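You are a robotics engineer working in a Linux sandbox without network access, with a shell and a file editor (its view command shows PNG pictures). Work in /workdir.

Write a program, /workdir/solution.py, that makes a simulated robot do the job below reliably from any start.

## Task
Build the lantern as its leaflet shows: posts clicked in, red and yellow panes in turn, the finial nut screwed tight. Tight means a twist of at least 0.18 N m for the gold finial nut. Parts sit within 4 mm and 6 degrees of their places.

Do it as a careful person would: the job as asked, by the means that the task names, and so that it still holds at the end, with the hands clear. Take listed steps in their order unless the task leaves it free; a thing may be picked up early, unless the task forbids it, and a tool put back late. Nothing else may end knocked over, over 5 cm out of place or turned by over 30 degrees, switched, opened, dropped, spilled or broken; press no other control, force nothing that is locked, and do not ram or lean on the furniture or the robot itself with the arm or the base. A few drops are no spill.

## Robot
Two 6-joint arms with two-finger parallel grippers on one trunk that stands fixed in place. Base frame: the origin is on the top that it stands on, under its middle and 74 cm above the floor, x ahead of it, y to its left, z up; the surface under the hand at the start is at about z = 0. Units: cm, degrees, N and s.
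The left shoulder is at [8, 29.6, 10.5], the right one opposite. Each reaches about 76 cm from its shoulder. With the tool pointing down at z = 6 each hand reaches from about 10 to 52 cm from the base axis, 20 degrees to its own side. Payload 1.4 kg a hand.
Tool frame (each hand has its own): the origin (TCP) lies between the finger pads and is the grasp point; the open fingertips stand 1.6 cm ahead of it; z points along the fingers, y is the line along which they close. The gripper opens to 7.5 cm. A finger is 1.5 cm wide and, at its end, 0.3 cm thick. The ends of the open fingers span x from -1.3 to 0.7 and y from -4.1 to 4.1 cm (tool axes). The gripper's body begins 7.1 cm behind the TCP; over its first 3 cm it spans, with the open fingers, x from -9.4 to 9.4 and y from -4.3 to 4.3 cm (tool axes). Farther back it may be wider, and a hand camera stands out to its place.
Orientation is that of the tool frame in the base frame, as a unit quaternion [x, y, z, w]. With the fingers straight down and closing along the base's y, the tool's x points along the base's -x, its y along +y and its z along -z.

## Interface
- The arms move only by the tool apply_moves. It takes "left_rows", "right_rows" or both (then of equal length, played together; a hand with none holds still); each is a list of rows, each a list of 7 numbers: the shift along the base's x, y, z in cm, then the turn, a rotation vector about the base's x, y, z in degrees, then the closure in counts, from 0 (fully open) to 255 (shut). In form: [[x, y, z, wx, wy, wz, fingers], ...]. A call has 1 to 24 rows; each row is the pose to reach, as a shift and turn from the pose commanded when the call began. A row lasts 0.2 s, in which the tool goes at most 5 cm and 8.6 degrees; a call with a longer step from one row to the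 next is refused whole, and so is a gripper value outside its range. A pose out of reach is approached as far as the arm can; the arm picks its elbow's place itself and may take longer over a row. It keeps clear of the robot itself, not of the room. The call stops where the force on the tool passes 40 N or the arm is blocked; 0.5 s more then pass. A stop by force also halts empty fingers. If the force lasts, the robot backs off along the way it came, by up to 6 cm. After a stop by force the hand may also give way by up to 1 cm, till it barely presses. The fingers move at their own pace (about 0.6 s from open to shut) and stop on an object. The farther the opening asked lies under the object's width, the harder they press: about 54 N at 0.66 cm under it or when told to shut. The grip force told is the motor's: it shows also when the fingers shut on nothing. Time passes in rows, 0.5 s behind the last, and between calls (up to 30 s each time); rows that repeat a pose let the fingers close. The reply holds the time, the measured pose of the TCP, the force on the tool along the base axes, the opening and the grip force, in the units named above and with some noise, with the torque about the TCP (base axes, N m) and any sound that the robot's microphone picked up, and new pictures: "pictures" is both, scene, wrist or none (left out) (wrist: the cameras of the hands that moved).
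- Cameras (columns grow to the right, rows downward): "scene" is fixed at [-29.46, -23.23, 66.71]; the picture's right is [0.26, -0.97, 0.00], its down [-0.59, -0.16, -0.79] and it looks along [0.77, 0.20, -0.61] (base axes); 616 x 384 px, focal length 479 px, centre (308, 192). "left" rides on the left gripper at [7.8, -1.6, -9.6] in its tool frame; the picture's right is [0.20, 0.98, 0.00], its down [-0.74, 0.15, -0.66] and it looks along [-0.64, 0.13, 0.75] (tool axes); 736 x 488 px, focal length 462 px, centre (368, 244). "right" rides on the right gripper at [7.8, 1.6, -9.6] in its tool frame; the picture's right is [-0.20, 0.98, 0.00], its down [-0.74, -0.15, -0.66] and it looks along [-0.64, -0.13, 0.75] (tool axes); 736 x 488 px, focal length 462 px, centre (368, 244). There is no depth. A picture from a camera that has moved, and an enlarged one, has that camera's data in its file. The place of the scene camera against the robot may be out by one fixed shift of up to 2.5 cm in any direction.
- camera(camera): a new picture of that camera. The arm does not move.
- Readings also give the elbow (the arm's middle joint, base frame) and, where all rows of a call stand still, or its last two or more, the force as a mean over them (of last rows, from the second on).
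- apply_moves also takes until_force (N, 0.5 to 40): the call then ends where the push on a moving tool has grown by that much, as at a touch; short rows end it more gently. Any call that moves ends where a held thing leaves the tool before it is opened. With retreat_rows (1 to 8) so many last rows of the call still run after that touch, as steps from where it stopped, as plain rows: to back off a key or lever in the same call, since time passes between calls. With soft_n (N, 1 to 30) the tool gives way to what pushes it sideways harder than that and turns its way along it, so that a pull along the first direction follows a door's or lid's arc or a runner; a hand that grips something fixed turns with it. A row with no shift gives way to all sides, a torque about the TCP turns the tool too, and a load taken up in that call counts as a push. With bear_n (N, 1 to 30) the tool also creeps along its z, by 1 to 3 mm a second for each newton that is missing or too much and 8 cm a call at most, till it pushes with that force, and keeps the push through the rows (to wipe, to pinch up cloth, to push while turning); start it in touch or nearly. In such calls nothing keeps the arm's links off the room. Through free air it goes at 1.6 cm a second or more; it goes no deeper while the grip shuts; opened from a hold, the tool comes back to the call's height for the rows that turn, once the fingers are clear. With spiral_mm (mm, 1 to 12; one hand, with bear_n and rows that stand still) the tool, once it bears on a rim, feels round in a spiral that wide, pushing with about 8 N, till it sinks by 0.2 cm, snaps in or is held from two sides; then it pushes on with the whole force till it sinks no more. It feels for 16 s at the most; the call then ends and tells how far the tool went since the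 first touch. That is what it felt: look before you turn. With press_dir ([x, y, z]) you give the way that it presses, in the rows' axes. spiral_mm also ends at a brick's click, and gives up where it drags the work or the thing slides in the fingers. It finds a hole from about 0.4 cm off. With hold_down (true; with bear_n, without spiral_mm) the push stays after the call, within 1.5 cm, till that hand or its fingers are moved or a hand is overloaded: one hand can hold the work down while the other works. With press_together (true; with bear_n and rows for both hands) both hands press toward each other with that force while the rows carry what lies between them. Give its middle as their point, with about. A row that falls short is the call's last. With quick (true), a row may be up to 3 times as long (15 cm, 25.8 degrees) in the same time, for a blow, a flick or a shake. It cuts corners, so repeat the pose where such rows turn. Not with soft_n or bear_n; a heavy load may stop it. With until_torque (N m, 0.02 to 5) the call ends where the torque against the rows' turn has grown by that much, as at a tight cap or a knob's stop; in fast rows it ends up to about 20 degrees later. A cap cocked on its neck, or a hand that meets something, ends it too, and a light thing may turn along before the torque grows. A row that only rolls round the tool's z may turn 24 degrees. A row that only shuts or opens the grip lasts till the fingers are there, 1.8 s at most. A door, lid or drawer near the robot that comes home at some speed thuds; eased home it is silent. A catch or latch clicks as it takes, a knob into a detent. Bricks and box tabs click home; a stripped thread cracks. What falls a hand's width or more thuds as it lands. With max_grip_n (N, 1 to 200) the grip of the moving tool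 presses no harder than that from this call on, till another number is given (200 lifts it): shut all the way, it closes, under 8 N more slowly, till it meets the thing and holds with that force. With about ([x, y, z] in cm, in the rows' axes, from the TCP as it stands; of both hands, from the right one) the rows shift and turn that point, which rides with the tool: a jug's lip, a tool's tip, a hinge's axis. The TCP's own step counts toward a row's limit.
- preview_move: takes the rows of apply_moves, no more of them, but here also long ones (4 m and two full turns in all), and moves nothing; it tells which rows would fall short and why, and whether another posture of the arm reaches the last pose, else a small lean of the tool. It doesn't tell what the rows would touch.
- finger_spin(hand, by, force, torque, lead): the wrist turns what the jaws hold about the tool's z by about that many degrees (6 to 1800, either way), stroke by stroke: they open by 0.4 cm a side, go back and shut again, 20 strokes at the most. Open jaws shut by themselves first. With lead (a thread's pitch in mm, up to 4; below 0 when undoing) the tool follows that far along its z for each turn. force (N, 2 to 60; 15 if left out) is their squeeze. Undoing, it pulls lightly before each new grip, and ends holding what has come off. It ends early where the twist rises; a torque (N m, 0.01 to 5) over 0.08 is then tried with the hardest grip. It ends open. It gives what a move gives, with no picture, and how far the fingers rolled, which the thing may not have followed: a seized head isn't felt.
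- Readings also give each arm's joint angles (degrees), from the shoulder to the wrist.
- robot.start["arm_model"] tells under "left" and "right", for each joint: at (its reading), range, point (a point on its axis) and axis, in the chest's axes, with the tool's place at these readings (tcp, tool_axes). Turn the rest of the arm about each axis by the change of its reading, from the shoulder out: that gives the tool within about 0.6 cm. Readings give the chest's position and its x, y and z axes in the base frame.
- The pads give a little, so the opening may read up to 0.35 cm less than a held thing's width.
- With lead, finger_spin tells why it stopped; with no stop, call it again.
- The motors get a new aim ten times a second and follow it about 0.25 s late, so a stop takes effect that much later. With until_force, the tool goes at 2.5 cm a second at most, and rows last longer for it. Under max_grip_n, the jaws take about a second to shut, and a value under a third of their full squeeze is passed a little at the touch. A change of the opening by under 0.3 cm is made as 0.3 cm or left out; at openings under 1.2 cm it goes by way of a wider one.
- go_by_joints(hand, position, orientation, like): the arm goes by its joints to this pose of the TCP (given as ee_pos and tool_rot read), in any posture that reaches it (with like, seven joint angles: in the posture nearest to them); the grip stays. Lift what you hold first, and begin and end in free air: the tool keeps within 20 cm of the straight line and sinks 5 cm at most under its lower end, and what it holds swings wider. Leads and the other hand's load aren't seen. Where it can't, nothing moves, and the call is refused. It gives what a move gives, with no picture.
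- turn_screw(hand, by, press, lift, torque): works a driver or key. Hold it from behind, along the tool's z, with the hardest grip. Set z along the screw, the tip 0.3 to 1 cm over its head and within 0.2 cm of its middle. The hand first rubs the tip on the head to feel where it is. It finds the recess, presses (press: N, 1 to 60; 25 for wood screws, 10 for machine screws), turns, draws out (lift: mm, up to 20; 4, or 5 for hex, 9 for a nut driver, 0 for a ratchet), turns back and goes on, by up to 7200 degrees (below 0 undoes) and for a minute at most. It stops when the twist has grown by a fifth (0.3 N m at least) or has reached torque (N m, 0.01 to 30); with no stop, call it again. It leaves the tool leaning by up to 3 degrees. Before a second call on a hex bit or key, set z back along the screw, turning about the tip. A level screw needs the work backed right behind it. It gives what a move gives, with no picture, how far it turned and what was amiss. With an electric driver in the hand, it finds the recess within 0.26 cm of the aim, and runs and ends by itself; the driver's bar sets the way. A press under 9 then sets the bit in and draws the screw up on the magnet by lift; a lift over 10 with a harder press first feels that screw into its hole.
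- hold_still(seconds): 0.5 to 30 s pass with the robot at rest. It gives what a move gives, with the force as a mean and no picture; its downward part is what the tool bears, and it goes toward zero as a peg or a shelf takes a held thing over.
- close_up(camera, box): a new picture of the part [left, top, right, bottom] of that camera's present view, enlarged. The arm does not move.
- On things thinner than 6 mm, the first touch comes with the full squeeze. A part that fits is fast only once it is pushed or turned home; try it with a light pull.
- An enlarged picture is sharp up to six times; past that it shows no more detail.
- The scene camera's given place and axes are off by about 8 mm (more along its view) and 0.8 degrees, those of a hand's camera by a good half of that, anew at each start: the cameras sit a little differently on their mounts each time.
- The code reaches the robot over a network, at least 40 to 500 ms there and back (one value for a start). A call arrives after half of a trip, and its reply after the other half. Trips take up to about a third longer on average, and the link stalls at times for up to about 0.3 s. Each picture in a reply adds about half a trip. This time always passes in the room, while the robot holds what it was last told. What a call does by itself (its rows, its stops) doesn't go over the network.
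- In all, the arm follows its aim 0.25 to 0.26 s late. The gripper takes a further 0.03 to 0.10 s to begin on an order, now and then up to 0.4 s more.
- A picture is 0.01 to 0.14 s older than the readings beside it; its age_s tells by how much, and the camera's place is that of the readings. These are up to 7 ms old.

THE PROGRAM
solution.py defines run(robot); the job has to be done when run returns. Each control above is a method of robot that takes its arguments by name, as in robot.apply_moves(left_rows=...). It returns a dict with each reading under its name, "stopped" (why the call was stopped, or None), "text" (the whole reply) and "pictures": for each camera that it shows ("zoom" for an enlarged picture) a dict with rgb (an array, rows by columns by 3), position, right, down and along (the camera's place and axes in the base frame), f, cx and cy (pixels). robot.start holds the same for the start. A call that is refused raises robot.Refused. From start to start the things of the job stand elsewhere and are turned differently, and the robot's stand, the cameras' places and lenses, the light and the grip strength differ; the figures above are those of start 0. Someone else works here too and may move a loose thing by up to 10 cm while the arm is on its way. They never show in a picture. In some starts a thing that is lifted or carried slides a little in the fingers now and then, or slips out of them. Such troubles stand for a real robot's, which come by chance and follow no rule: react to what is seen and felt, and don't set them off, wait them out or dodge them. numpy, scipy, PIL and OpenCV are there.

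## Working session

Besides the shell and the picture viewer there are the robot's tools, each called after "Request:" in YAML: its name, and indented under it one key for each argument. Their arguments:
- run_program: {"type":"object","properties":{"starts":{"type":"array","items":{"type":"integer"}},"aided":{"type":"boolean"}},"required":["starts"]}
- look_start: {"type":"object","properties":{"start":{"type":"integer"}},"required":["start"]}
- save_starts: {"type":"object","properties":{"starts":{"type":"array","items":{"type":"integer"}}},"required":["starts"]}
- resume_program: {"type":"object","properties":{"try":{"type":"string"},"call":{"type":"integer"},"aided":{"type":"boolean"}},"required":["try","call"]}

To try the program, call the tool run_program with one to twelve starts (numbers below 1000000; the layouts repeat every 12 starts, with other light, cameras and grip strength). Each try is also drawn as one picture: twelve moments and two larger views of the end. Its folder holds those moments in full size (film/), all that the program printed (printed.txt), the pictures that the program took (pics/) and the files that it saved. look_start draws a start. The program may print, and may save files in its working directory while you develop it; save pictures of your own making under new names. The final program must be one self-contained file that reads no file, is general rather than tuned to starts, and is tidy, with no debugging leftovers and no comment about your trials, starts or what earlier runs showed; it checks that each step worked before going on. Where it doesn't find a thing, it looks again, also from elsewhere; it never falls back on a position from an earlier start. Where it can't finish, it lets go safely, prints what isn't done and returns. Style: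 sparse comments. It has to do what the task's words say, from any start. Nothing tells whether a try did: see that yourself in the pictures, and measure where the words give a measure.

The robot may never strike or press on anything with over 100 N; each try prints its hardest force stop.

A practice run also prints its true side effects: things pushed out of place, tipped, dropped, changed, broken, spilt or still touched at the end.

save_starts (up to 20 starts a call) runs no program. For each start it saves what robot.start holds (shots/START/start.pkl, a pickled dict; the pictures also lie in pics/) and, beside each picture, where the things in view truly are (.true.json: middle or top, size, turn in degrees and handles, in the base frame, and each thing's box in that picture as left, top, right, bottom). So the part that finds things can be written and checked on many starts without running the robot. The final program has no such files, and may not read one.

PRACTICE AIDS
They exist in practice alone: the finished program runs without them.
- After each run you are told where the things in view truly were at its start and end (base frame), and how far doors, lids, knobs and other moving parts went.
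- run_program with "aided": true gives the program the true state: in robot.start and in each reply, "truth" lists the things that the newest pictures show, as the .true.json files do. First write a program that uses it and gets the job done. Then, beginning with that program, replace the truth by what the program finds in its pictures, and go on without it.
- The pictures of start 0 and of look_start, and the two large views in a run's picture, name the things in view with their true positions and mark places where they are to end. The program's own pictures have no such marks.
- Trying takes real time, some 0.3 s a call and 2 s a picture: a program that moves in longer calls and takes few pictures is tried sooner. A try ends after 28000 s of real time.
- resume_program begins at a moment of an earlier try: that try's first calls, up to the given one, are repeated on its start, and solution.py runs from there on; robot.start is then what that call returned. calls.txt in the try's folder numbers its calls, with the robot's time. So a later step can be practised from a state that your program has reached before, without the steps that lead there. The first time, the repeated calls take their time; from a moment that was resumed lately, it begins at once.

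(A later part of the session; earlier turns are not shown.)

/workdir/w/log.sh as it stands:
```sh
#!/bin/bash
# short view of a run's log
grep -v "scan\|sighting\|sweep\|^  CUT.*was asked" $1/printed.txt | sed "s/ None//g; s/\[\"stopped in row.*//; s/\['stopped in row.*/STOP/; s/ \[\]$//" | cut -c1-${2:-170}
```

```bash
cd /workdir; for d in runs/028_*; do echo == $d; ls $d; w/log.sh $d 170 | grep -E "^(RING|POST|RED|YELLOW|ROOF|NUT|Setback|  CUT|The|Not)" | head -60; done
```

```text
== runs/028_start113
calls.txt
f0054_0_glance_ring.jpg
f0056_0_fix_ring.jpg
f0059_0_fix_ring.jpg
f0066_0_fix_base.jpg
f0066_1_fix_base.jpg
f0070_0_fix_base.jpg
f0070_1_fix_base.jpg
f0076_0_fix_base.jpg
f0076_1_fix_base.jpg
f0081_0_fix_post_rack.jpg
f0083_0_fix_post_rack.jpg
f0091_0_fix_base.jpg
f0091_1_fix_base.jpg
f0096_0_fix_base.jpg
f0096_1_fix_base.jpg
f0103_0_fix_base.jpg
f0103_1_fix_base.jpg
f0115_0_fix_base.jpg
f0115_1_fix_base.jpg
f0120_0_fix_post_rack.jpg
f0123_0_fix_post_rack.jpg
f0130_0_glance_base.jpg
f0134_0_fix_base.jpg
f0134_1_fix_base.jpg
f0139_0_fix_base.jpg
f0139_1_fix_base.jpg
f0155_0_fix_base.jpg
f0155_1_fix_base.jpg
f0159_0_fix_post_rack.jpg
f0162_0_fix_post_rack.jpg
f0169_0_glance_base.jpg
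f0173_0_fix_base.jpg
f0173_1_fix_base.jpg
f0179_0_fix_base.jpg
f0179_1_fix_base.jpg
f0189_0_fix_base.jpg
f0189_1_fix_base.jpg
f0193_0_fix_post_rack.jpg
f0196_0_fix_post_rack.jpg
f0201_0_glance_base.jpg
f0208_0_fix_base.jpg
f0208_1_fix_base.jpg
f0213_0_fix_base.jpg
f0213_1_fix_base.jpg
f0227_0_fix_base.jpg
f0227_1_fix_base.jpg
f0234_0_fix_post_rack.jpg
f0237_0_fix_post_rack.jpg
f0243_0_glance_base.jpg
f0247_0_fix_base.jpg
f0247_1_fix_base.jpg
f0251_0_fix_base.jpg
f0251_1_fix_base.jpg
f0260_0_fix_base.jpg
f0260_1_fix_base.jpg
f0265_0_fix_post_rack.jpg
f0268_0_fix_post_rack.jpg
f0279_0_fix_base.jpg
f0279_1_fix_base.jpg
f0285_0_fix_base.jpg
f0285_1_fix_base.jpg
f0299_0_fix_base.jpg
f0299_1_fix_base.jpg
f0305_0_fix_pane_rack.jpg
f0308_0_fix_pane_rack.jpg
f0318_0_fix_base.jpg
f0318_1_fix_base.jpg
f0325_0_fix_base.jpg
f0325_1_fix_base.jpg
f0334_0_fix_base.jpg
f0334_1_fix_base.jpg
f0338_0_fix_pane_rack.jpg
f0340_0_fix_pane_rack.jpg
f0349_0_fix_base.jpg
f0349_1_fix_base.jpg
f0355_0_fix_base.jpg
f0355_1_fix_base.jpg
f0364_0_fix_base.jpg
f0364_1_fix_base.jpg
f0368_0_fix_pane_rack.jpg
f0371_0_fix_pane_rack.jpg
f0381_0_fix_base.jpg
f0381_1_fix_base.jpg
f0387_0_fix_base.jpg
f0387_1_fix_base.jpg
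f0396_0_fix_base.jpg
f0396_1_fix_base.jpg
f0401_0_fix_pane_rack.jpg
f0404_0_fix_pane_rack.jpg
f0412_0_glance_base.jpg
f0416_0_fix_base.jpg
f0416_1_fix_base.jpg
f0422_0_fix_base.jpg
f0422_1_fix_base.jpg
f0431_0_fix_base.jpg
f0431_1_fix_base.jpg
f0436_0_fix_pane_rack.jpg
f0439_0_fix_pane_rack.jpg
f0450_0_fix_base.jpg
f0450_1_fix_base.jpg
f0455_0_fix_base.jpg
f0455_1_fix_base.jpg
f0464_0_fix_base.jpg
f0464_1_fix_base.jpg
f0470_0_fix_pane_rack.jpg
f0473_0_fix_pane_rack.jpg
f0482_0_fix_base.jpg
f0482_1_fix_base.jpg
f0487_0_fix_base.jpg
f0487_1_fix_base.jpg
f0496_0_fix_base.jpg
f0496_1_fix_base.jpg
f0500_0_glance_roof.jpg
f0502_0_fix_roof.jpg
f0505_0_fix_roof.jpg
f0514_0_fix_base.jpg
f0514_1_fix_base.jpg
f0520_0_fix_base.jpg
f0520_1_fix_base.jpg
f0529_0_fix_base.jpg
f0529_1_fix_base.jpg
f0533_0_glance_nut.jpg
f0535_0_fix_nut.jpg
f0538_0_fix_nut.jpg
f0552_0_fix_nut.jpg
f0555_0_fix_nut.jpg
f0564_0_fix_base.jpg
f0564_1_fix_base.jpg
f0568_0_fix_base.jpg
f0568_1_fix_base.jpg
f0676_0_fix_base.jpg
f0676_1_fix_base.jpg
film
film.png
k0054.pkl
k0056.pkl
k0059.pkl
k0066.pkl
k0070.pkl
k0076.pkl
k0081.pkl
k0083.pkl
k0091.pkl
k0096.pkl
k0103.pkl
k0115.pkl
k0120.pkl
k0123.pkl
k0130.pkl
k0134.pkl
k0139.pkl
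k0155.pkl
k0159.pkl
k0162.pkl
k0169.pkl
k0173.pkl
k0179.pkl
k0189.pkl
k0193.pkl
k0196.pkl
k0201.pkl
k0208.pkl
k0213.pkl
k0227.pkl
k0234.pkl
k0237.pkl
k0243.pkl
k0247.pkl
k0251.pkl
k0260.pkl
k0265.pkl
k0268.pkl
k0279.pkl
k0285.pkl
k0299.pkl
k0305.pkl
k0308.pkl
k0318.pkl
k0325.pkl
k0334.pkl
k0338.pkl
k0340.pkl
k0349.pkl
k0355.pkl
k0364.pkl
k0368.pkl
k0371.pkl
k0381.pkl
k0387.pkl
k0396.pkl
k0401.pkl
k0404.pkl
k0412.pkl
k0416.pkl
k0422.pkl
k0431.pkl
k0436.pkl
k0439.pkl
k0450.pkl
k0455.pkl
k0464.pkl
k0470.pkl
k0473.pkl
k0482.pkl
k0487.pkl
k0496.pkl
k0500.pkl
k0502.pkl
k0505.pkl
k0514.pkl
k0520.pkl
k0529.pkl
k0533.pkl
k0535.pkl
k0538.pkl
k0552.pkl
k0555.pkl
k0564.pkl
k0568.pkl
k0676.pkl
pics
printed.txt
s0051.pkl
s0076.pkl
s0115.pkl
s0155.pkl
s0189.pkl
s0227.pkl
s0260.pkl
s0299.pkl
s0334.pkl
s0364.pkl
s0396.pkl
s0431.pkl
s0464.pkl
s0496.pkl
s0529.pkl
s0548.pkl
solution.py
v0051.pkl
RING  [ 26.4 -14.5   2.6] 9.8 right lean 25.0 25.0
POST  [ 33.6 -14.4   1.4] 12.2 right lean 25.0 25.0
POST  [29.9 -8.2  1.4] 12.8 left lean 15.0 15.0
POST  [22.6 -8.3  1.4] 12.8 left lean 15.0 15.0
POST  [ 19.1 -14.6   1.4] 12.5 left lean 20.0 20.0
POST  [ 22.7 -20.8   1.4] 10.5 right lean 40.0 40.0
POST  [ 29.9 -20.7   1.4] 9.4 right lean 55.0 55.0
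RED  [ 26.4 -20.7   1.1] 11.0 right lean 20.0 20.0
RED  [ 20.9 -11.4   1.1] 10.9 right lean 15.0 15.0
RED  [ 31.7 -11.3   1.1] 8.0 right lean 20.0 20.0
YELLOW  [ 20.9 -17.6   1.1] 10.1 right lean 10.0 10.0
YELLOW  [ 31.8 -17.5   1.1] 10.3 right lean 20.0 20.0
YELLOW  [26.3 -8.1  1.1] 4.8 right lean 50.0 50.0
ROOF  [ 26.4 -14.4   9.9] 12.3 right lean 15.0 15.0
  CUT right 525 q [ 37.  -9. 108.  60.  -1.   0.] tcp [ 26.4  -14.39  14.25] cam [ 18.01 -19.54  20.74] elbow [4.2, -31.4, 36.6] F [1.8 1.5 4.3] ["right joints allow a tu
NUT DETOUR [12. 10.  0.] 2.4 right lean 40.0 34.0
NUT  [ 26.3 -14.4  14. ] 9.2 right lean 20.0 20.0
  CUT right 664 q [ 36. -10. 105.  67.  11. -39.] tcp [ 25.98 -14.72  15.67] cam [ 22.58 -24.17  21.86] elbow [4.01, -31.39, 36.5] F [-1.3 -0.6 -2. ] ["right joints allow
The nut's twist is 0.35 N m.
The lantern is built.
== runs/028_start114
calls.txt
f0071_0_glance_ring.jpg
f0073_0_fix_ring.jpg
f0076_0_fix_ring.jpg
f0085_0_fix_base.jpg
f0085_1_fix_base.jpg
f0090_0_fix_base.jpg
f0090_1_fix_base.jpg
f0099_0_fix_base.jpg
f0099_1_fix_base.jpg
f0104_0_fix_post_rack.jpg
f0107_0_fix_post_rack.jpg
f0116_0_fix_base.jpg
f0116_1_fix_base.jpg
f0121_0_fix_base.jpg
f0121_1_fix_base.jpg
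f0132_0_fix_base.jpg
f0132_1_fix_base.jpg
f0137_0_fix_post_rack.jpg
f0140_0_fix_post_rack.jpg
f0146_0_glance_base.jpg
f0150_0_fix_base.jpg
f0150_1_fix_base.jpg
f0155_0_fix_base.jpg
f0155_1_fix_base.jpg
f0166_0_fix_base.jpg
f0166_1_fix_base.jpg
f0170_0_fix_post_rack.jpg
f0172_0_fix_post_rack.jpg
f0178_0_glance_base.jpg
f0182_0_fix_base.jpg
f0182_1_fix_base.jpg
f0187_0_fix_base.jpg
f0187_1_fix_base.jpg
f0196_0_fix_base.jpg
f0196_1_fix_base.jpg
f0201_0_fix_post_rack.jpg
f0203_0_fix_post_rack.jpg
f0208_0_glance_base.jpg
f0212_0_fix_base.jpg
f0212_1_fix_base.jpg
f0217_0_fix_base.jpg
f0217_1_fix_base.jpg
f0228_0_fix_base.jpg
f0228_1_fix_base.jpg
f0232_0_fix_post_rack.jpg
f0235_0_fix_post_rack.jpg
f0243_0_fix_base.jpg
f0243_1_fix_base.jpg
f0248_0_fix_base.jpg
f0248_1_fix_base.jpg
f0259_0_fix_base.jpg
f0259_1_fix_base.jpg
f0264_0_fix_post_rack.jpg
f0267_0_fix_post_rack.jpg
f0275_0_fix_base.jpg
f0275_1_fix_base.jpg
f0280_0_fix_base.jpg
f0280_1_fix_base.jpg
f0295_0_fix_base.jpg
f0295_1_fix_base.jpg
f0299_0_fix_pane_rack.jpg
f0302_0_fix_pane_rack.jpg
f0311_0_fix_base.jpg
f0311_1_fix_base.jpg
f0318_0_fix_base.jpg
f0318_1_fix_base.jpg
f0325_0_fix_base.jpg
f0325_1_fix_base.jpg
f0333_0_fix_base.jpg
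f0333_1_fix_base.jpg
f0342_0_fix_base.jpg
f0342_1_fix_base.jpg
f0347_0_fix_pane_rack.jpg
f0350_0_fix_pane_rack.jpg
f0359_0_fix_base.jpg
f0359_1_fix_base.jpg
f0364_0_fix_base.jpg
f0364_1_fix_base.jpg
f0370_0_fix_base.jpg
f0370_1_fix_base.jpg
f0375_0_fix_pane_rack.jpg
f0378_0_fix_pane_rack.jpg
f0384_0_glance_base.jpg
f0388_0_fix_base.jpg
f0388_1_fix_base.jpg
f0394_0_fix_base.jpg
f0394_1_fix_base.jpg
f0403_0_fix_base.jpg
f0403_1_fix_base.jpg
f0407_0_fix_pane_rack.jpg
f0410_0_fix_pane_rack.jpg
f0421_0_fix_base.jpg
f0421_1_fix_base.jpg
f0428_0_fix_base.jpg
f0428_1_fix_base.jpg
f0435_0_fix_base.jpg
f0435_1_fix_base.jpg
f0440_0_fix_pane_rack.jpg
f0443_0_fix_pane_rack.jpg
f0453_0_fix_base.jpg
f0453_1_fix_base.jpg
f0459_0_fix_base.jpg
f0459_1_fix_base.jpg
f0468_0_fix_base.jpg
f0468_1_fix_base.jpg
f0472_0_glance_pane_rack.jpg
f0474_0_fix_pane_rack.jpg
f0477_0_fix_pane_rack.jpg
f0488_0_fix_base.jpg
f0488_1_fix_base.jpg
f0493_0_fix_base.jpg
f0493_1_fix_base.jpg
f0502_0_fix_base.jpg
f0502_1_fix_base.jpg
f0506_0_glance_roof.jpg
f0508_0_fix_roof.jpg
f0511_0_fix_roof.jpg
f0520_0_fix_base.jpg
f0520_1_fix_base.jpg
f0525_0_fix_base.jpg
f0525_1_fix_base.jpg
f0535_0_fix_base.jpg
f0535_1_fix_base.jpg
f0540_0_glance_nut.jpg
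f0542_0_fix_nut.jpg
f0545_0_fix_nut.jpg
f0560_0_glance_nut.jpg
f0562_0_fix_nut.jpg
f0565_0_fix_nut.jpg
f0574_0_fix_base.jpg
f0574_1_fix_base.jpg
f0579_0_fix_base.jpg
f0579_1_fix_base.jpg
f0689_0_fix_base.jpg
f0689_1_fix_base.jpg
film
film.png
k0071.pkl
k0073.pkl
k0076.pkl
k0085.pkl
k0090.pkl
k0099.pkl
k0104.pkl
k0107.pkl
k0116.pkl
k0121.pkl
k0132.pkl
k0137.pkl
k0140.pkl
k0146.pkl
k0150.pkl
k0155.pkl
k0166.pkl
k0170.pkl
k0172.pkl
k0178.pkl
k0182.pkl
k0187.pkl
k0196.pkl
k0201.pkl
k0203.pkl
k0208.pkl
k0212.pkl
k0217.pkl
k0228.pkl
k0232.pkl
k0235.pkl
k0243.pkl
k0248.pkl
k0259.pkl
k0264.pkl
k0267.pkl
k0275.pkl
k0280.pkl
k0295.pkl
k0299.pkl
k0302.pkl
k0311.pkl
k0318.pkl
k0325.pkl
k0333.pkl
k0342.pkl
k0347.pkl
k0350.pkl
k0359.pkl
k0364.pkl
k0370.pkl
k0375.pkl
k0378.pkl
k0384.pkl
k0388.pkl
k0394.pkl
k0403.pkl
k0407.pkl
k0410.pkl
k0421.pkl
k0428.pkl
k0435.pkl
k0440.pkl
k0443.pkl
k0453.pkl
k0459.pkl
k0468.pkl
k0472.pkl
k0474.pkl
k0477.pkl
k0488.pkl
k0493.pkl
k0502.pkl
k0506.pkl
k0508.pkl
k0511.pkl
k0520.pkl
k0525.pkl
k0535.pkl
k0540.pkl
k0542.pkl
k0545.pkl
k0560.pkl
k0562.pkl
k0565.pkl
k0574.pkl
k0579.pkl
k0689.pkl
pics
printed.txt
s0068.pkl
s0099.pkl
s0132.pkl
s0166.pkl
s0196.pkl
s0228.pkl
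s0259.pkl
s0295.pkl
s0342.pkl
s0370.pkl
s0403.pkl
s0435.pkl
s0468.pkl
s0502.pkl
s0535.pkl
s0555.pkl
solution.py
v0047.pkl
RING  [ 23.6 -12.2   2.6] 8.9 right lean 30.0 30.0
POST  [30.2 -9.1  1.4] 12.4 right lean 20.0 20.0
POST  [24.2 -5.   1.4] 13.0 left lean 10.0 10.0
POST  [17.6 -8.   1.4] 13.0 left lean 10.0 10.0
POST  [ 17.  -15.2   1.4] 12.4 right lean 20.0 20.0
POST  [ 22.9 -19.4   1.4] 12.0 right lean 26.0 25.0
POST  [ 29.4 -16.3   1.4] 11.0 right lean 35.0 35.0
RED  [ 17.3 -11.6   1.1] 11.1 right lean 20.0 20.0
RED  [ 26.1 -17.8   1.1] 10.1 right lean 15.0 15.0
RED  [27.1 -7.   1.1] 8.9 right lean 15.0 15.0
YELLOW  [ 19.9 -17.3   1.1] 8.8 right lean 15.0 15.0
YELLOW  [20.9 -6.5  1.1] 10.3 right lean 30.0 30.0
YELLOW  [ 29.8 -12.8   1.1] 8.4 right lean 40.0 40.0
ROOF  [ 23.6 -12.2   9.9] 12.2 right lean 20.0 20.0
  CUT right 531 q [ 45. -14. 114.  63.  -8.  30.] tcp [ 23.31 -12.24  14.19] cam [ 12.37 -13.88  20.03] elbow [2.8, -33.2, 36.1] F [-3.5 -2.7 -2. ] ["right joints allow a
NUT DETOUR [42.  2.  0.] 6.2 left lean 40.0 34.0
NUT  [ 23.6 -12.2  14. ] 8.8 right lean 20.0 20.0
  CUT right 672 q [ 43.  -7. 102.  79. -10.  63.] tcp [ 22.97 -12.27  15.91] cam [13.86 -7.66 23.14] elbow [5.09, -30.8, 36.7] F [-0.7  0.6  0.6] ["right joints allow a t
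  CUT right 680 q [ 43.  -6. 102.  80.  14. -59.] tcp [ 23.29 -12.84  15.95] cam [ 24.7  -22.95  23.19] elbow [5.41, -30.59, 36.8] F [-1.9 -1.2  0. ] ["right joints allow
The nut's twist is 0.42 N m.
The lantern is built.
== runs/028_start119
calls.txt
f0091_0_glance_ring.jpg
f0093_0_fix_ring.jpg
f0096_0_fix_ring.jpg
f0110_0_glance_ring.jpg
f0112_0_fix_ring.jpg
f0115_0_fix_ring.jpg
f0123_0_fix_base.jpg
f0123_1_fix_base.jpg
f0127_0_fix_base.jpg
f0127_1_fix_base.jpg
f0136_0_fix_base.jpg
f0136_1_fix_base.jpg
f0142_0_fix_post_rack.jpg
f0145_0_fix_post_rack.jpg
f0153_0_fix_base.jpg
f0153_1_fix_base.jpg
f0158_0_fix_base.jpg
f0158_1_fix_base.jpg
f0171_0_fix_base.jpg
f0171_1_fix_base.jpg
f0175_0_fix_post_rack.jpg
f0178_0_fix_post_rack.jpg
f0186_0_fix_base.jpg
f0186_1_fix_base.jpg
f0191_0_fix_base.jpg
f0191_1_fix_base.jpg
f0204_0_fix_base.jpg
f0204_1_fix_base.jpg
f0208_0_fix_post_rack.jpg
f0211_0_fix_post_rack.jpg
f0220_0_fix_base.jpg
f0220_1_fix_base.jpg
f0225_0_fix_base.jpg
f0225_1_fix_base.jpg
f0238_0_fix_base.jpg
f0238_1_fix_base.jpg
f0242_0_fix_post_rack.jpg
f0245_0_fix_post_rack.jpg
f0254_0_fix_base.jpg
f0254_1_fix_base.jpg
f0259_0_fix_base.jpg
f0259_1_fix_base.jpg
f0271_0_fix_base.jpg
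f0271_1_fix_base.jpg
f0275_0_fix_post_rack.jpg
f0278_0_fix_post_rack.jpg
f0284_0_glance_base.jpg
f0288_0_fix_base.jpg
f0288_1_fix_base.jpg
f0293_0_fix_base.jpg
f0293_1_fix_base.jpg
f0304_0_fix_base.jpg
f0304_1_fix_base.jpg
f0308_0_fix_post_rack.jpg
f0311_0_fix_post_rack.jpg
f0319_0_fix_base.jpg
f0319_1_fix_base.jpg
f0324_0_fix_base.jpg
f0324_1_fix_base.jpg
f0334_0_fix_base.jpg
f0334_1_fix_base.jpg
f0339_0_glance_pane_rack.jpg
f0341_0_fix_pane_rack.jpg
f0344_0_fix_pane_rack.jpg
f0354_0_fix_base.jpg
f0354_1_fix_base.jpg
f0360_0_fix_base.jpg
f0360_1_fix_base.jpg
f0368_0_fix_base.jpg
f0368_1_fix_base.jpg
f0373_0_fix_pane_rack.jpg
f0376_0_fix_pane_rack.jpg
f0386_0_fix_base.jpg
f0386_1_fix_base.jpg
f0394_0_fix_base.jpg
f0394_1_fix_base.jpg
f0402_0_fix_base.jpg
f0402_1_fix_base.jpg
f0408_0_fix_pane_rack.jpg
f0411_0_fix_pane_rack.jpg
f0421_0_fix_pane_rack.jpg
f0421_1_fix_pane_rack.jpg
f0427_0_fix_pane_rack.jpg
f0427_1_fix_pane_rack.jpg
f0431_0_fix_pane_rack.jpg
f0431_1_fix_pane_rack.jpg
f0435_0_fix_pane_rack.jpg
f0435_1_fix_pane_rack.jpg
f0443_0_fix_pane_rack.jpg
f0443_1_fix_pane_rack.jpg
f0447_0_fix_pane_rack.jpg
f0450_0_fix_pane_rack.jpg
f0460_0_fix_base.jpg
f0460_1_fix_base.jpg
f0468_0_fix_base.jpg
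f0468_1_fix_base.jpg
f0477_0_fix_base.jpg
f0477_1_fix_base.jpg
f0483_0_fix_pane_rack.jpg
f0486_0_fix_pane_rack.jpg
f0496_0_fix_base.jpg
f0496_1_fix_base.jpg
f0502_0_fix_base.jpg
f0502_1_fix_base.jpg
f0512_0_before_slid.jpg
f0512_0_fix_base.jpg
f0512_1_before_slid.jpg
f0512_1_fix_base.jpg
f0516_0_fix_base.jpg
f0516_1_fix_base.jpg
f0523_0_fix_base.jpg
f0523_1_fix_base.jpg
f0531_0_fix_base.jpg
f0531_1_fix_base.jpg
f0539_0_fix_base.jpg
f0539_1_fix_base.jpg
f0574_0_fix_base.jpg
f0574_1_fix_base.jpg
f0582_0_fix_base.jpg
f0582_1_fix_base.jpg
f0591_0_fix_base.jpg
f0591_1_fix_base.jpg
f0599_0_fix_base.jpg
f0599_1_fix_base.jpg
f0607_0_fix_base.jpg
f0607_1_fix_base.jpg
f0614_0_fix_base.jpg
f0614_1_fix_base.jpg
f0651_0_fix_base.jpg
f0651_1_fix_base.jpg
f0658_0_fix_base.jpg
f0658_1_fix_base.jpg
f0667_0_fix_base.jpg
f0667_1_fix_base.jpg
f0676_0_fix_base.jpg
f0676_1_fix_base.jpg
f0685_0_fix_base.jpg
f0685_1_fix_base.jpg
f0694_0_fix_base.jpg
f0694_1_fix_base.jpg
f0699_0_glance_pane_rack.jpg
f0701_0_fix_pane_rack.jpg
f0704_0_fix_pane_rack.jpg
f0715_0_fix_base.jpg
f0715_1_fix_base.jpg
f0722_0_fix_base.jpg
f0722_1_fix_base.jpg
f0731_0_fix_base.jpg
f0731_1_fix_base.jpg
f0737_0_fix_pane_rack.jpg
f0740_0_fix_pane_rack.jpg
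f0751_0_fix_base.jpg
f0751_1_fix_base.jpg
f0757_0_fix_base.jpg
f0757_1_fix_base.jpg
f0766_0_fix_base.jpg
f0766_1_fix_base.jpg
f0771_0_glance_roof.jpg
f0773_0_fix_roof.jpg
f0776_0_fix_roof.jpg
f0786_0_fix_base.jpg
f0786_1_fix_base.jpg
f0791_0_fix_base.jpg
f0791_1_fix_base.jpg
f0800_0_fix_base.jpg
f0800_1_fix_base.jpg
f0805_0_glance_nut.jpg
f0807_0_fix_nut.jpg
f0810_0_fix_nut.jpg
f0825_0_fix_nut.jpg
f0828_0_fix_nut.jpg
f0844_0_fix_nut.jpg
f0847_0_fix_nut.jpg
f0854_0_fix_base.jpg
f0854_1_fix_base.jpg
f0860_0_fix_base.jpg
f0860_1_fix_base.jpg
f0966_0_fix_base.jpg
f0966_1_fix_base.jpg
film
film.png
k0091.pkl
k0093.pkl
k0096.pkl
k0110.pkl
k0112.pkl
k0115.pkl
k0123.pkl
k0127.pkl
k0136.pkl
k0142.pkl
k0145.pkl
k0153.pkl
k0158.pkl
k0171.pkl
k0175.pkl
k0178.pkl
k0186.pkl
k0191.pkl
k0204.pkl
k0208.pkl
k0211.pkl
k0220.pkl
k0225.pkl
k0238.pkl
k0242.pkl
k0245.pkl
k0254.pkl
k0259.pkl
k0271.pkl
k0275.pkl
k0278.pkl
k0284.pkl
k0288.pkl
k0293.pkl
k0304.pkl
k0308.pkl
k0311.pkl
k0319.pkl
k0324.pkl
k0334.pkl
k0339.pkl
k0341.pkl
k0344.pkl
k0354.pkl
k0360.pkl
k0368.pkl
k0373.pkl
k0376.pkl
k0386.pkl
k0394.pkl
k0402.pkl
k0408.pkl
k0411.pkl
k0421.pkl
k0427.pkl
k0431.pkl
k0435.pkl
k0443.pkl
k0447.pkl
k0450.pkl
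k0460.pkl
k0468.pkl
k0477.pkl
k0483.pkl
k0486.pkl
k0496.pkl
k0502.pkl
k0512.pkl
k0516.pkl
k0523.pkl
k0531.pkl
k0539.pkl
k0574.pkl
k0582.pkl
k0591.pkl
k0599.pkl
k0607.pkl
k0614.pkl
k0651.pkl
k0658.pkl
k0667.pkl
k0676.pkl
k0685.pkl
k0694.pkl
k0699.pkl
k0701.pkl
k0704.pkl
k0715.pkl
k0722.pkl
k0731.pkl
k0737.pkl
k0740.pkl
k0751.pkl
k0757.pkl
k0766.pkl
k0771.pkl
k0773.pkl
k0776.pkl
k0786.pkl
k0791.pkl
k0800.pkl
k0805.pkl
k0807.pkl
k0810.pkl
k0825.pkl
k0828.pkl
k0844.pkl
k0847.pkl
k0854.pkl
k0860.pkl
k0966.pkl
pics
printed.txt
s0047.pkl
s0067.pkl
s0088.pkl
s0106.pkl
s0136.pkl
s0171.pkl
s0204.pkl
s0238.pkl
s0271.pkl
s0304.pkl
s0334.pkl
s0368.pkl
s0402.pkl
s0443.pkl
s0477.pkl
s0569.pkl
s0645.pkl
s0694.pkl
s0731.pkl
s0766.pkl
s0800.pkl
s0821.pkl
s0838.pkl
solution.py
v0047.pkl
Setback: no way to grasp the ring and bring it in
Setback: no way to grasp the ring and bring it in
RING DETOUR [26.  6.  0.] -5.4 left lean 25.0 25.0
RING  [35.4 -6.8  2.6] 7.3 left lean 25.0 25.0
POST  [42.4 -8.4  1.4] 13.0 right lean 10.0 10.0
POST  [40.3 -1.5  1.4] 12.9 right lean 15.0 15.0
POST  [33.2  0.1  1.4] 13.0 right lean 10.0 10.0
POST  [28.2 -5.1  1.4] 13.0 right lean 10.0 10.0
POST  [ 30.3 -12.    1.4] 12.2 right lean 25.0 25.0
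POST  [ 37.4 -13.6   1.4] 12.1 right lean 25.0 25.0
RED  [ 33.9 -12.8   1.1] 8.9 left lean 40.0 40.0
RED  [30.7 -2.3  1.1] 5.9 right lean 30.0 30.0
RED DETOUR [52.5 10.2  0.5] 3.8 left lean 45.0 45.0
RED  [41.2 -4.8  1.1] 10.7 left lean 30.0 30.0
YELLOW  [29.3 -8.4  1.1] 9.1 left lean 45.0 45.0
Setback: the yellow does not go in
Setback: the yellow does not go in
YELLOW  [ 39.9 -11.    1.1] 7.9 right lean 45.0 45.0
YELLOW  [36.7 -0.6  1. ] 3.2 right lean 45.0 45.0
ROOF  [35.3 -6.7  9.9] 11.5 right lean 30.0 30.0
NUT DETOUR [42. 18.  0.] 4.6 left lean 13.0 9.0
NUT DETOUR [28. 12.  0.] 7.1 left lean 39.0 34.0
NUT  [35.3 -6.7 14. ] 9.3 right lean 20.0 20.0
  CUT right 956 q [ 37.  17.  77.  70.  15. -48.] tcp [34.99 -6.68 15.53] cam [ 32.35 -16.92  22.19] elbow [13.8, -24.2, 35.8] F [-4.1 -1.7  0.6] ["right joints allow a t
The nut's twist is 0.34 N m.
The lantern is built.
```

```bash
cd /workdir; cat src/g_job.py src/h_run.py
```

```text
# ----------------------------------------------------------------- handling

# Points that the watching hand should see, from the mouth of each seat.
SIGHTS = {"post": [(0, 0, 0.2), (0, 0, 0.9), (0, 0, 2), (0, 0, 5)], "ring": [(0, 0, -6), (0, 0, -0.5), (0, 0, 0.5), (0, 0, 2)],
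          "red": [(x, 0, z) for x in (-2.2, 2.2) for z in (0.3, 1, 4, 8)], "nut": [(0, 0, z) for z in (-0.4, 0.5, 1.5, 3)],
          "roof": [(0, 0, -7), *lathe([(1.5, 10)], 6), *lathe([(-11, 10)], 3)]}
SIGHTS["yellow"] = SIGHTS["red"]
IN_GRIP_PUSH, THUMB_PUSH, TWIST, PITCH = 26, 40, 0.3, 0.125
ASIDE = np.array([(0, 0), (0.18, 0), (-0.18, 0), (0, 0.15), (0, -0.15)])


def in_grip(part):
    """What is known of a part's pose in the fingers: it can slide and swing between them."""
    A = np.kron(np.eye(2), part.T[:3, :3])
    cov = np.linalg.inv(A.T @ spread([0.2, 0.04, 0.2], [0.7, 0.5, 0.7]) @ A)
    about, pinch = part.T[1, :3], inv(part.T)[:3, 3]
    sway = rad(3) * np.r_[np.cross(pinch, about), about]
    cov[5, 5] += rad(4) ** 2 * (part.kind == "roof")
    return part.T.copy(), np.linalg.inv(cov + np.outer(sway, sway))


def trace_slide(fit, part):
    """Fits anew a part that has slid or swung far in the fingers."""
    start, tried = fit.free[part][0], []
    for T in (pose(R=ry(sway)) @ start @ pose((0, 0, slide)) for sway in (0, -9, 9, -18, 18) for slide in (0, -0.8, 0.8, 1.6)):
        part.T = T
        share, length = Fit([(view, [part]) for view, _ in fit.looks], {part: in_grip(part)}, fit.things).refine((0.5, 0.25)).support()
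        tried.append((share * length / (length + 8), part.T))
    part.T = max(tried, key=lambda trial: trial[0])[1]
    fit.free[part] = in_grip(part)
    fit.refine((0.5, 0.25, 0.15))


class Job:
    def __init__(self, robot):
        self.robot, self.room = robot, Room(robot)
        self.survey, self.base, self.steps, self.plan = Survey(self.room), None, [], None

    def fix(self, arms, anchor, cm, loose=None, glance=False):
        """Looks with these hands and refines their poses, the anchor's and those of the parts on it or in a hand."""
        family = self.room.family(anchor)
        held = [arm.held for arm in arms if arm.held]
        free = {arm.hand: (arm.hand.T.copy(), spread(0.4 * cm, 0.6 * cm)) for arm in arms}
        free.update({part: in_grip(part) for part in held})
        free.update({part: (part.rest, spread(0.3, 4) if part is loose else spread(0.1, 1)) for part in family if part.parent})
        free[anchor] = resting(anchor, 0.4 * cm, 12 * cm) if anchor.kind in ("nut", "post") else resting(anchor, 0.15, 0.6)
        around = np.concatenate([extent([t]) + d for t in family + held for d in (-1.5, 1.5)])
        fit = Fit([(arm.look(around), family + held) for arm in arms], free, self.room.in_sight())
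        before = {node: node.T for node in free}
        keep(self, fit)  #D
        coarse = Fit([(view, family) for view, _ in fit.looks], free, fit.things)
        fit.best_of(lambda: fit.refine([c for c in (1.2, 0.8, 0.5) if c <= cm] + [0.25, 0.15]),
                    lambda: coarse.rough(1.5 * cm) and fit.refine())
        for part in held:
            if fit.support([part])[0] < 0.6 and not glance:
                report(self, fit, "before slid")  #D
                trace_slide(fit, part)
        report(self, fit, ("glance " if glance else "fix ") + anchor.kind)  #D
        share, length = fit.support(family)
        wrong = any(s < 0.45 and n > 25 for s, n in (fit.support(family, view) for view, _ in fit.looks))
        if glance or wrong or share < 0.55 or length < 15:
            for node, T in before.items():
                node.T = T
            if wrong or not glance:
                raise Trouble(f"the {anchor.kind} is not seen where it was")
        for arm in arms:
            arm.trust()
        return fit

    def glance(self, arm, anchor):
        """A check on the way that the anchor is still there."""
        return lambda: arm.sees(arm.hand.T, extent([anchor])).any() and self.fix([arm], anchor, 1.2, glance=True)

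    def vantage(self, arm, work, q, points):
        """Rates postures q of the other arm for watching the points while this arm goes through the postures work."""
        other = self.room.other(arm)
        T, gap = other.true(q)[0], other.clearance(q, 7.5, beside=[*work, arm.q])
        eye = (T @ other.camera.T)[:, :3, 3]
        shut, wide = other.sees(T, points), other.sees(T, points, True)
        shown = np.where((wide.sum(1) > shut.sum(1))[:, None], wide, shut)
        sight = points + unit(eye[:, None] - points)[:, None] * np.arange(1, 22, 0.4)[:, None, None]
        B, r = arm.balls(work[-1:], cargo=False)
        coarse = sight[:, ::2]
        shown &= (cdist(coarse.reshape(-1, 3), B[0]) > r + 0.2).all(1).reshape(coarse.shape[:3]).all(1)
        for thing in self.room.things:
            if arm.hand not in thing.chain() and norm(thing.place - points[0]) < 30:
                shown &= (gap_to(thing, sight) > 0.1).all(1) | (gap_to(thing, points) < 0)
        way, across = unit(points.mean(0) - eye), arm.true(work[-1])[0][:3, 1]
        score = (8 * shown.mean(1) + 4 * np.minimum(np.abs(way @ across), 0.8) - norm(points.mean(0) - eye, axis=1) / 20
                 - 2 * np.abs(way[:, 2] + 0.55) + np.minimum(gap, 3.5) / 2 + np.minimum(other.lowest(q), 16) / 5
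                 - 2 * np.maximum(np.abs(q[:, 0]) - 1, 0))
        return score - (gap < 2) * (14 - 3 * gap), gap > 1.8

    def watch(self, arm, anchor, points, poses):
        """Sets the other hand where its camera sees the points while this one works at the poses, if there is a way."""
        other, work = self.room.other(arm), arm.solve(np.array(poses))[0]
        q = other.lookouts(points.mean(0))
        q = np.r_[other.q[None], q[np.argsort(-other.clearance(q, 7.5, beside=work[-1:]))[:200]]]
        score, safe = self.vantage(arm, work, q, points)
        for scatter in (0.2, 0.15, 0.1):
            more = np.repeat(q[np.argsort(-score)[:15]], 10, 0) + other.random.normal(0, scatter, (150, 6))
            more = np.clip(more, *EASY)
            q, score, safe = (np.concatenate(x) for x in zip((q, score, safe), (more, *self.vantage(arm, work, more, points))))
        order = np.argsort(-score)
        T = other.true(q[order[safe[order]]])[0]
        print("  watch", len(T), score.max().round(1), (T[:1] @ other.camera.T)[:, :3, 3].round(), deg(q[order[0]]).round())  #D
        there = other.travel_to_one(T, self.glance(other, anchor))
        if there and other.sees(other.hand.T, points, True).sum() > other.sees(other.hand.T, points).sum():
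            other.jaws(7.5)
        return there

    def spares(self, planner, many=False):
        kind = planner.part.kind
        if kind in ("ring", "roof", "nut"):
            return planner.table_seats(many)
        free = [seat for seat in self.room.seats if seat.takes(planner.part)]
        slots = [seat.twin() for seat in free if seat.holder is self.base and many and kind != "post"]
        flat = planner.table_seats(many) if planner.part.axis[2] < 0.5 else []
        return slots + flat + [seat for seat in free if seat.holder is not self.base]

    def choose(self, seat):
        """The part to take for this seat, and the plan for its next move."""
        built = [s.part for s in self.steps]
        parts = [part for part in self.room.of(seat.kind) if part not in built]
        planners = [Planner(self.room, part) for part in [part for part in parts if part.parent is self.base] or parts]
        plans = [planner.direct(seat) for planner in planners]
        for many in (False, True):
            for k, planner in enumerate(planners if max((plan.score for plan in plans), default=0) < 2 else []):
                plan = planner.detour(seat, self.spares(planner, many))
                if plan and plan.score - 3 > plans[k].score:
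                    plans[k] = plan._replace(score=plan.score - 3)
        if max((plan.score for plan in plans), default=-np.inf) == -np.inf:
            raise Trouble(f"no way to grasp the {seat.kind} and bring it in")
        k = np.argmax([plan.score for plan in plans])
        return planners[k].part, plans[k]

    def onward(self, arm, seats):
        """A new plan for the part that is already in the hand: into one of these seats, a spare one, or onto the table."""
        planner = Planner(self.room, arm.held)
        for seats in (seats, self.spares(planner), self.spares(planner, True), planner.table_seats(True, (30, 60, 90))):
            plans = [planner.as_held(arm, self.plan.hold, s) for s in seats if not s.part]
            if plans and max(plan.score for plan in plans) > -np.inf:
                return max(plans, key=lambda plan: plan.score)
        raise Trouble(f"no place to bring the {arm.held.kind} to")

    def approach(self, part, plan):
        """Brings the open hand before the part, whose frame is first turned into the like one that the plan means."""
        arm, anchor, spin = plan.arm, part.chain()[-1], inv(part.world()) @ plan.pick @ inv(plan.grasp)
        part.T, part.rest = part.T @ spin, part.rest @ spin
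        self.park(self.room.other(arm))
        arm.jaws(plan.hold.opening)
        arm.travel(backed(plan.pick, 5), self.glance(arm, anchor))
        self.fix([arm], anchor, 1.2)
        if arm.solve(np.array([backed(part.world() @ plan.grasp, cm) for cm in (0, 1.5)]))[1].min() < 1:
            raise Trouble(f"the {part.kind} lies otherwise than planned")

    def grasp(self, part, plan):
        arm, hold, goal = plan.arm, plan.hold, lambda d=(0, 0, 0): shifted(part.world() @ plan.grasp, d)
        self.approach(part, plan)
        try:
            if not arm.slide(backed(goal(), 1.5)):
                raise Trouble(f"the hand was stopped near the {part.kind}")
            arm.settle(backed(goal(), 1.5), 0.15, 1)
            seen = self.fix([arm], part.chain()[-1], 0.5).support([part])[0]
            arm.settle(goal(0.5 * hold.low * UP), 0.1, 3)
            if hold.low:
                self.touch(arm, goal)
            arm.jaws(0, max_grip_n=hold.grip)
            show(arm, "closed")  #D
            if not max(hold.width - 0.5, 0.15) < arm.width < hold.width + 0.4:
                if seen < 0.4:
                    self.room.lose(part)
                raise Trouble(f"the fingers did not get the {part.kind}")
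        except Trouble:
            self.withdraw(plan)
            raise

    def take(self, part, plan):
        arm = plan.arm
        self.grasp(part, plan)
        self.room.unseat(part)
        part.attach(arm.hand)
        part.T[1, 3] -= apply(part.T, (0, 0, plan.hold.height))[1]
        arm.held, arm.span = part, arm.width
        arm.nudge((0, 0, 3), 0.7)

    def withdraw(self, plan):
        plan.arm.jaws(plan.hold.opening)
        plan.arm.slide(backed(plan.arm.hand.T, 5))

    def aim(self, part, plan):
        """A function that gives the tool's pose with the part at a shift from its seat."""
        seat = plan.seat
        now = inv(seat.node.world()) @ plan.place @ part.T
        wanted = min(seat.poses, key=lambda T: apart(T, now)[1])
        if seat.holder and TURNS[part.kind] > 6:
            wanted = wanted @ pose(R=rz(heading((inv(wanted) @ now)[:3, 0])))
        return lambda d=(0, 0, 0): shifted(seat.node.world() @ wanted @ inv(part.T), d)

    def sight(self, arm, holder, cm):
        """Both hands look at the held part and at where it is to go."""
        fit = self.fix([arm, self.room.other(arm)], holder, cm)
        if fit.support([arm.held])[0] < 0.4:
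            raise Trouble(f"the {arm.held.kind} is not seen well in the fingers")

    def hover(self, plan, goal, aside=(0, 0)):
        """Brings the part just over the mouth of its seat, or a little aside of it; gives the goal so shifted."""
        arm, over = plan.arm, plan.seat.shifts()[-1]
        for _ in range(4):
            arm.settle(goal(over), 0.1, 2)
            before = arm.hand.place - goal(over)[:3, 3]
            self.sight(arm, plan.seat.holder, 0.5)
            print("  miss", np.round(apart(arm.hand.T, goal(over)), 2), true_of(self, arm.held), true_of(self, plan.seat.holder))  #D
            if norm(arm.hand.place - goal(over)[:3, 3] - before) < 0.25 and apart(arm.hand.T, goal(over))[1] < 2:
                break
        aside = rz(heading(arm.hand.place - self.room.other(arm).camera.place))[:, :2] @ aside
        arm.settle(goal(over + aside), 0.06, 3)
        return lambda d=(0, 0, 0): goal(aside + d)

    def lower(self, arm, goal, z, step=0.4, **options):
        """Lowers the part to z over its seat; tells whether it followed."""
        lag, force = arm.lag(), arm.force[2]
        ran = arm.nudge(goal((0, 0, z))[:3, 3] - arm.hand.place, step, **options)
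        show(arm, f"lower {z:.1f} at {(arm.hand.T - goal())[:3, 3].round(2)}")  #D
        return ran and (arm.lag() - lag < 0.3 or arm.force[2] - force < 4)

    def seek(self, arm, goal):
        """Feels round for the rod with a part that hangs on it, for as long as the part sinks; tells whether it is down."""
        heights = [np.inf, (arm.hand.T - goal())[2, 3]]
        while 0.5 < heights[-1] < heights[-2] - 0.5:
            arm.play([arm.command] * 2, bear_n=10, spiral_mm=4, press_dir=[0, 0, -1])
            show(arm, f"seek at {(arm.hand.T - goal())[:3, 3].round(2)}")  #D
            arm.command = arm.reading.copy()
            heights.append((arm.hand.T - goal())[2, 3])
        return heights[-1] < 0.5

    def enter(self, plan, goal):
        """Lowers the part into its seat. After a miss it aims aside, first along the watching camera's sight."""
        arm, seat = plan.arm, plan.seat
        arm.clicked = False
        for aside in ASIDE * (1.7 if seat.kind == "roof" else 1):
            aimed = self.hover(plan, goal, aside)
            if self.lower(arm, aimed, max(seat.mouth - 0.8, 0), 0.3):
                self.lower(arm, aimed, -0.05, 0.5, until_force=18)
            if (arm.hand.T - goal())[2, 3] < 0.5 or seat.kind == "roof" and self.seek(arm, goal):
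                return aimed()
            arm.slide(goal(seat.shifts()[-1]), 0.5)
        raise Trouble(f"the {seat.kind} does not go in")

    def press(self, arm, T, most):
        """Presses straight down over the pose T till a click is heard, and eases off."""
        for _ in range(16):
            if arm.clicked or arm.force[2] > most or arm.hand.place[2] < T[2, 3] - 0.5:
                break
            arm.settle(pose((*T[:2, 3], arm.hand.place[2] - 0.3), T[:3, :3]), 0, 1)
            show(arm, f"press at {(arm.hand.T - T)[:3, 3].round(2)} {apart(arm.hand.T, T)[1]:.1f}")  #D
            if arm.reply["stopped"]:
                break
        arm.slide(arm.hand.T, 0.5)

    def thumb(self, arm, post):
        """Presses a post home with the shut fingertips."""
        back = arm.hand.T
        tip = apply(pose(R=back[:3, :3]), [(-0.4, 0, 1.4), (0.65, 0, 1.4)])
        goal = lambda z: pose(apply(post.world(), (0, 0, 9 + z)) - tip[np.argmin(tip[:, 2])], back[:3, :3])
        arm.jaws(0, max_grip_n=200)
        arm.slide(goal(1.2))
        arm.settle(goal(0.6), 0.08)
        arm.clicked = False
        self.press(arm, goal(0), THUMB_PUSH)
        arm.slide(goal(1.2), 0.5)
        arm.slide(back)

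    def let_go(self, plan, T, loose=False):
        """Notes that the part is now in its seat, at T."""
        part, plan.arm.held = plan.arm.held, None
        part.parent, part.T, plan.seat.part, plan.seat.loose = None, T, part, loose
        part.attach(plan.seat.holder)
        part.rest = part.T.copy()

    def confirm(self, plan):
        """Sees that the part sits in its seat."""
        seat, part = plan.seat, plan.seat.part
        fit = self.fix([plan.arm, self.room.other(plan.arm)], seat.holder, 0.8, loose=part)
        middle = (0, 0, BULK[part.kind][-1][3] / 2)
        cm, degrees = norm(apply(part.T, middle) - apply(part.rest, middle)), angle(part.axis, UP)
        if part.kind == "roof":
            degrees = 2 * apart(part.T, part.rest)[1]
        print("  confirm", part.kind, np.round(fit.support([part]), 2), round(cm, 2), round(degrees, 1), true_of(self, part))  #D
        if fit.support([part])[0] < 0.45 or cm > 0.6 or degrees > 8:
            if fit.support([part])[0] < 0.6:
                self.room.lose(part)
            seat.part, part.rest = None, part.T.copy()
            raise Trouble(f"the {part.kind} does not sit right")

    def set_down(self, part, plan):
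        arm, seat, goal = plan.arm, plan.seat, self.aim(part, plan)
        self.park(self.room.other(arm))
        arm.travel(goal(seat.shifts()[0]))
        arm.slide(goal(seat.shifts()[-1]))
        self.lower(arm, goal, -0.15, 0.3)
        self.let_go(plan, goal() @ part.T if seat.settled is None else seat.node.world() @ seat.settled)
        self.withdraw(plan)

    def put(self, part, plan):
        arm, seat, goal = plan.arm, plan.seat, self.aim(part, plan)
        if not seat.holder:
            return self.set_down(part, plan)
        points = apply(seat.node.world(), np.array(SIGHTS[part.kind]) + (0, 0, seat.mouth))
        poses = [backed(goal(), 5), *(move @ goal() for move in seat.moves()), goal((0, 0, seat.mouth))]
        self.park(self.room.other(arm))
        arm.travel(goal(seat.shifts()[0]), self.glance(arm, seat.holder))
        if not self.watch(arm, seat.holder, points, poses):
            arm.park()
            self.watch(arm, seat.holder, points, poses)
            arm.travel(goal(seat.shifts()[0]))
        self.sight(arm, seat.holder, 1.2)
        clicks = part.kind == "post" and seat.holder is self.base
        try:
            for d in seat.shifts()[:-1]:
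                arm.settle(goal(d), 0.2, 2)
            if part.kind == "nut":
                return self.thread(plan, goal)
            home = self.enter(plan, goal)
            if clicks:
                self.press(arm, home, IN_GRIP_PUSH)
        except Trouble:
            if arm.held:
                for d in seat.shifts()[::-1]:
                    arm.slide(goal(d), 0.8)
            raise
        self.let_go(plan, goal() @ part.T, clicks and not arm.clicked)
        self.withdraw(plan)
        self.confirm(plan)

    def touch(self, arm, goal):
        """Lowers the tool toward the goal till it bears on something; gives its pose there."""
        lag, height = arm.lag(), lambda: (arm.hand.T - goal())[2, 3]
        for _ in range(14):
            arm.settle(goal((0, 0, height() - 0.15)), 0, 1)
            show(arm, f"touch {(arm.hand.T - goal())[:3, 3].round(2)}")  #D
            if arm.lag() - lag > 0.3 or height() < -0.2:
                break
        return goal((0, 0, height()))

    def stroke_ends(self, arm, T, centre):
        """How far the hand can turn from the pose T about the rod, clockwise and back."""
        q, room = arm.solve(orbit(T, centre, np.arange(-130, 131, 5)))
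        ok = (room > 5) & (np.abs(q[:, 4]) < 1.2) & (arm.clearance(q, 4.6, False, self.room.family(self.base)) > 0.5)
        on, back = (5 * np.argmin(np.r_[side, False]) for side in (ok[25::-1], ok[27:]))
        on = min(on, max(65, 130 - back))
        return -on, min(back, 130 - on)

    def thread(self, plan, goal):
        """Starts the nut on the rod, and tries with a light pull whether it has caught."""
        arm, nut = plan.arm, plan.arm.held
        for aside in ASIDE:
            aimed = self.hover(plan, goal, aside)
            arm.nudge((0, 0, 0.4))
            free, T = arm.lag(), self.touch(arm, aimed)
            centre = (T @ nut.T)[:3, 3]
            end, start = self.stroke_ends(arm, T, centre)
            end = max(end, -FIRST_TURN)
            arm.swing(shifted(T, -0.2 * UP), centre, end, until_torque=TWIST)
            show(arm, f"first turn {end} {start} free {free:.2f}")  #D
            arm.slide(shifted(orbit(T, centre, end), 0.5 * UP))
            show(arm, "pull")  #D
            peek(self, "pulled")  #D
            caught = arm.lag() < free - 0.17
            arm.slide(orbit(T, centre, end))
            if caught:
                self.let_go(plan, orbit(T, centre, end) @ nut.T, True)
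                return self.screw(plan, T)
            arm.swing(T, centre, min(start, 30))
            arm.slide(shifted(arm.hand.T, 0.8 * UP))
            arm.swing(shifted(T, 0.8 * UP), centre, 0)
        raise Trouble("the nut does not catch on the thread")

    def tighten(self, arm, T, centre, end, friction):
        """Turns the nut on in small steps; tells whether its twist, less the joints' friction, came up to TWIST."""
        for degrees in np.arange(arm.turned(T) - 2, end - 5, -2)[:12]:
            arm.play([arm.to_read(orbit(T, centre, degrees))] * 2)
            show(arm, f"tighten {degrees:.0f} {friction:.2f}")  #D
            if arm.torque[2] - friction > TWIST:
                print(f"The nut's twist is {arm.torque[2] - friction:.2f} N m.")
                return True
        return False

    def screw(self, plan, T):
        """Screws the nut tight in strokes from the tool pose T. It bears down a little, so that the base does not turn along."""
        arm, seat, nut = plan.arm, plan.seat, plan.seat.part
        centre, top, turned, friction, tight = nut.place, nut.T[2, 3], 0, [0.1], False
        other, level = self.room.other(arm), T
        arm.jaws(plan.hold.opening)
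        try:
            other.travel_to_one(other.parking()[None])
            end, start = self.stroke_ends(arm, T, centre)
            print("  strokes", end, start, centre)  #D
            while not tight:
                if turned > 9 * 360 or start - end < 40:
                    raise Trouble("the nut does not come tight")
                nut.T[2, 3] = nut.rest[2, 3] = max(top - turned / 360 * PITCH, NUT_SEAT)
                level = shifted(T, (max(nut.T[2, 3], min(top, NUT_SEAT + 0.35)) - top) * UP)
                arm.swing(level, centre, start)
                arm.settle(orbit(level, centre, start), 0.1, 1)
                arm.jaws(0, max_grip_n=plan.hold.grip)
                if not 2.1 < arm.width < 3.1:
                    raise Trouble("the nut is not between the fingers")
                bearing = shifted(level, -0.3 * UP)
                ran = arm.swing(bearing, centre, end, until_torque=0.22)
                show(arm, f"turn {start - arm.turned(T):.0f} {turned:.0f}")  #D
                if ran and arm.torque[2] < np.median(friction) + 0.15:
                    friction.append(arm.torque[2])
                else:
                    tight = self.tighten(arm, bearing, centre, end, np.median(friction))
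                    peek(self, "tightened")  #D
                turned += max(start - arm.turned(T), 20)
                arm.jaws(plan.hold.opening)
        finally:
            arm.jaws(plan.hold.opening)
            arm.swing(level, centre, 0)
            self.withdraw(plan)
        nut.T[2, 3] = nut.rest[2, 3] = NUT_SEAT
        seat.loose = False
        self.confirm(plan)

    def secure(self, seat):
        """Comes back to a post that has not clicked, or to a nut that is not tight."""
        part = seat.part
        self.plan = plan = Planner(self.room, part).in_place(seat)
        if plan.score == -np.inf:
            raise Trouble(f"no way to get at the {part.kind}")
        if part.kind == "nut":
            self.grasp(part, plan)
            return self.screw(plan, plan.arm.hand.T)
        self.approach(part, plan)
        for _ in range(2):
            self.thumb(plan.arm, part)
            seat.loose = not plan.arm.clicked
            self.confirm(plan)
            if not seat.loose:
                return
        print("A post was pressed hard, but no click was heard.")
        seat.loose = False

    def park(self, *arms):
        """Parks these arms; if one finds no way, the other arm makes room first."""
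        for arm in arms:
            try:
                arm.park()
            except Trouble:
                self.room.other(arm).park()
                arm.park()

    def open_seats(self):
        return [seat for seat in self.steps if not seat.part or seat.loose]

    def advance(self, seat):
        """One move toward filling this seat."""
        part = self.plan and self.plan.arm.held
        if part:
            self.plan = self.onward(self.plan.arm, [seat] if self.plan.hold.final and part.kind == seat.kind else [])
        elif seat.part:
            return self.secure(seat)
        else:
            part, self.plan = self.choose(seat)
            tell_plan(self, seat)  #D
            self.take(part, self.plan)
        self.put(part, self.plan)

    def build(self):
        """Goes through the leaflet. After a setback, and at the end, it looks everything over."""
        self.base = self.base or self.survey.begin()
        self.steps = self.steps or lantern_seats(self.base, self.room.arms)
        self.room.seats += [s for s in self.steps if s not in self.room.seats]
        moves, unsure = Counter(), False
        while unsure or self.open_seats():
            seat = next(iter(self.open_seats()), None)
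            moves[seat] += 1
            if moves[seat] > 14:
                raise Trouble("too many setbacks")
            try:
                if unsure:
                    self.park(*self.room.arms)
                    self.survey.review()
                    unsure = False
                else:
                    checkpoint(self)  #D
                    self.room.whim = 0.4 * max(moves[seat] - 3, 0)
                    self.advance(seat)
                    unsure = not self.open_seats()
            except (Trouble, ValueError, self.robot.Refused) as trouble:
                traceback.print_exc() if not isinstance(trouble, Trouble) else 0  #D
                print("Setback:", trouble)
                unsure = True

    def leave(self):
        """Sets down what a hand still holds, and takes the hands clear."""
        for _ in range(3):
            try:
                if self.plan and self.plan.arm.held:
                    self.plan = self.onward(self.plan.arm, [])
                    self.put(self.plan.arm.held, self.plan)
                return self.park(*self.room.arms)
            except (Trouble, ValueError, self.robot.Refused) as trouble:
                print("Setback:", trouble)


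def run(robot):
    job = Job(robot)
    try:
        job.build()
    except (Trouble, ValueError, robot.Refused) as trouble:
        print("Giving up:", trouble)
    job.leave()
    left = [seat.kind for seat in job.open_seats()] if job.steps else ["the whole lantern"]
    print("Not done: " + ", ".join(left) if left else "The lantern is built.")
```

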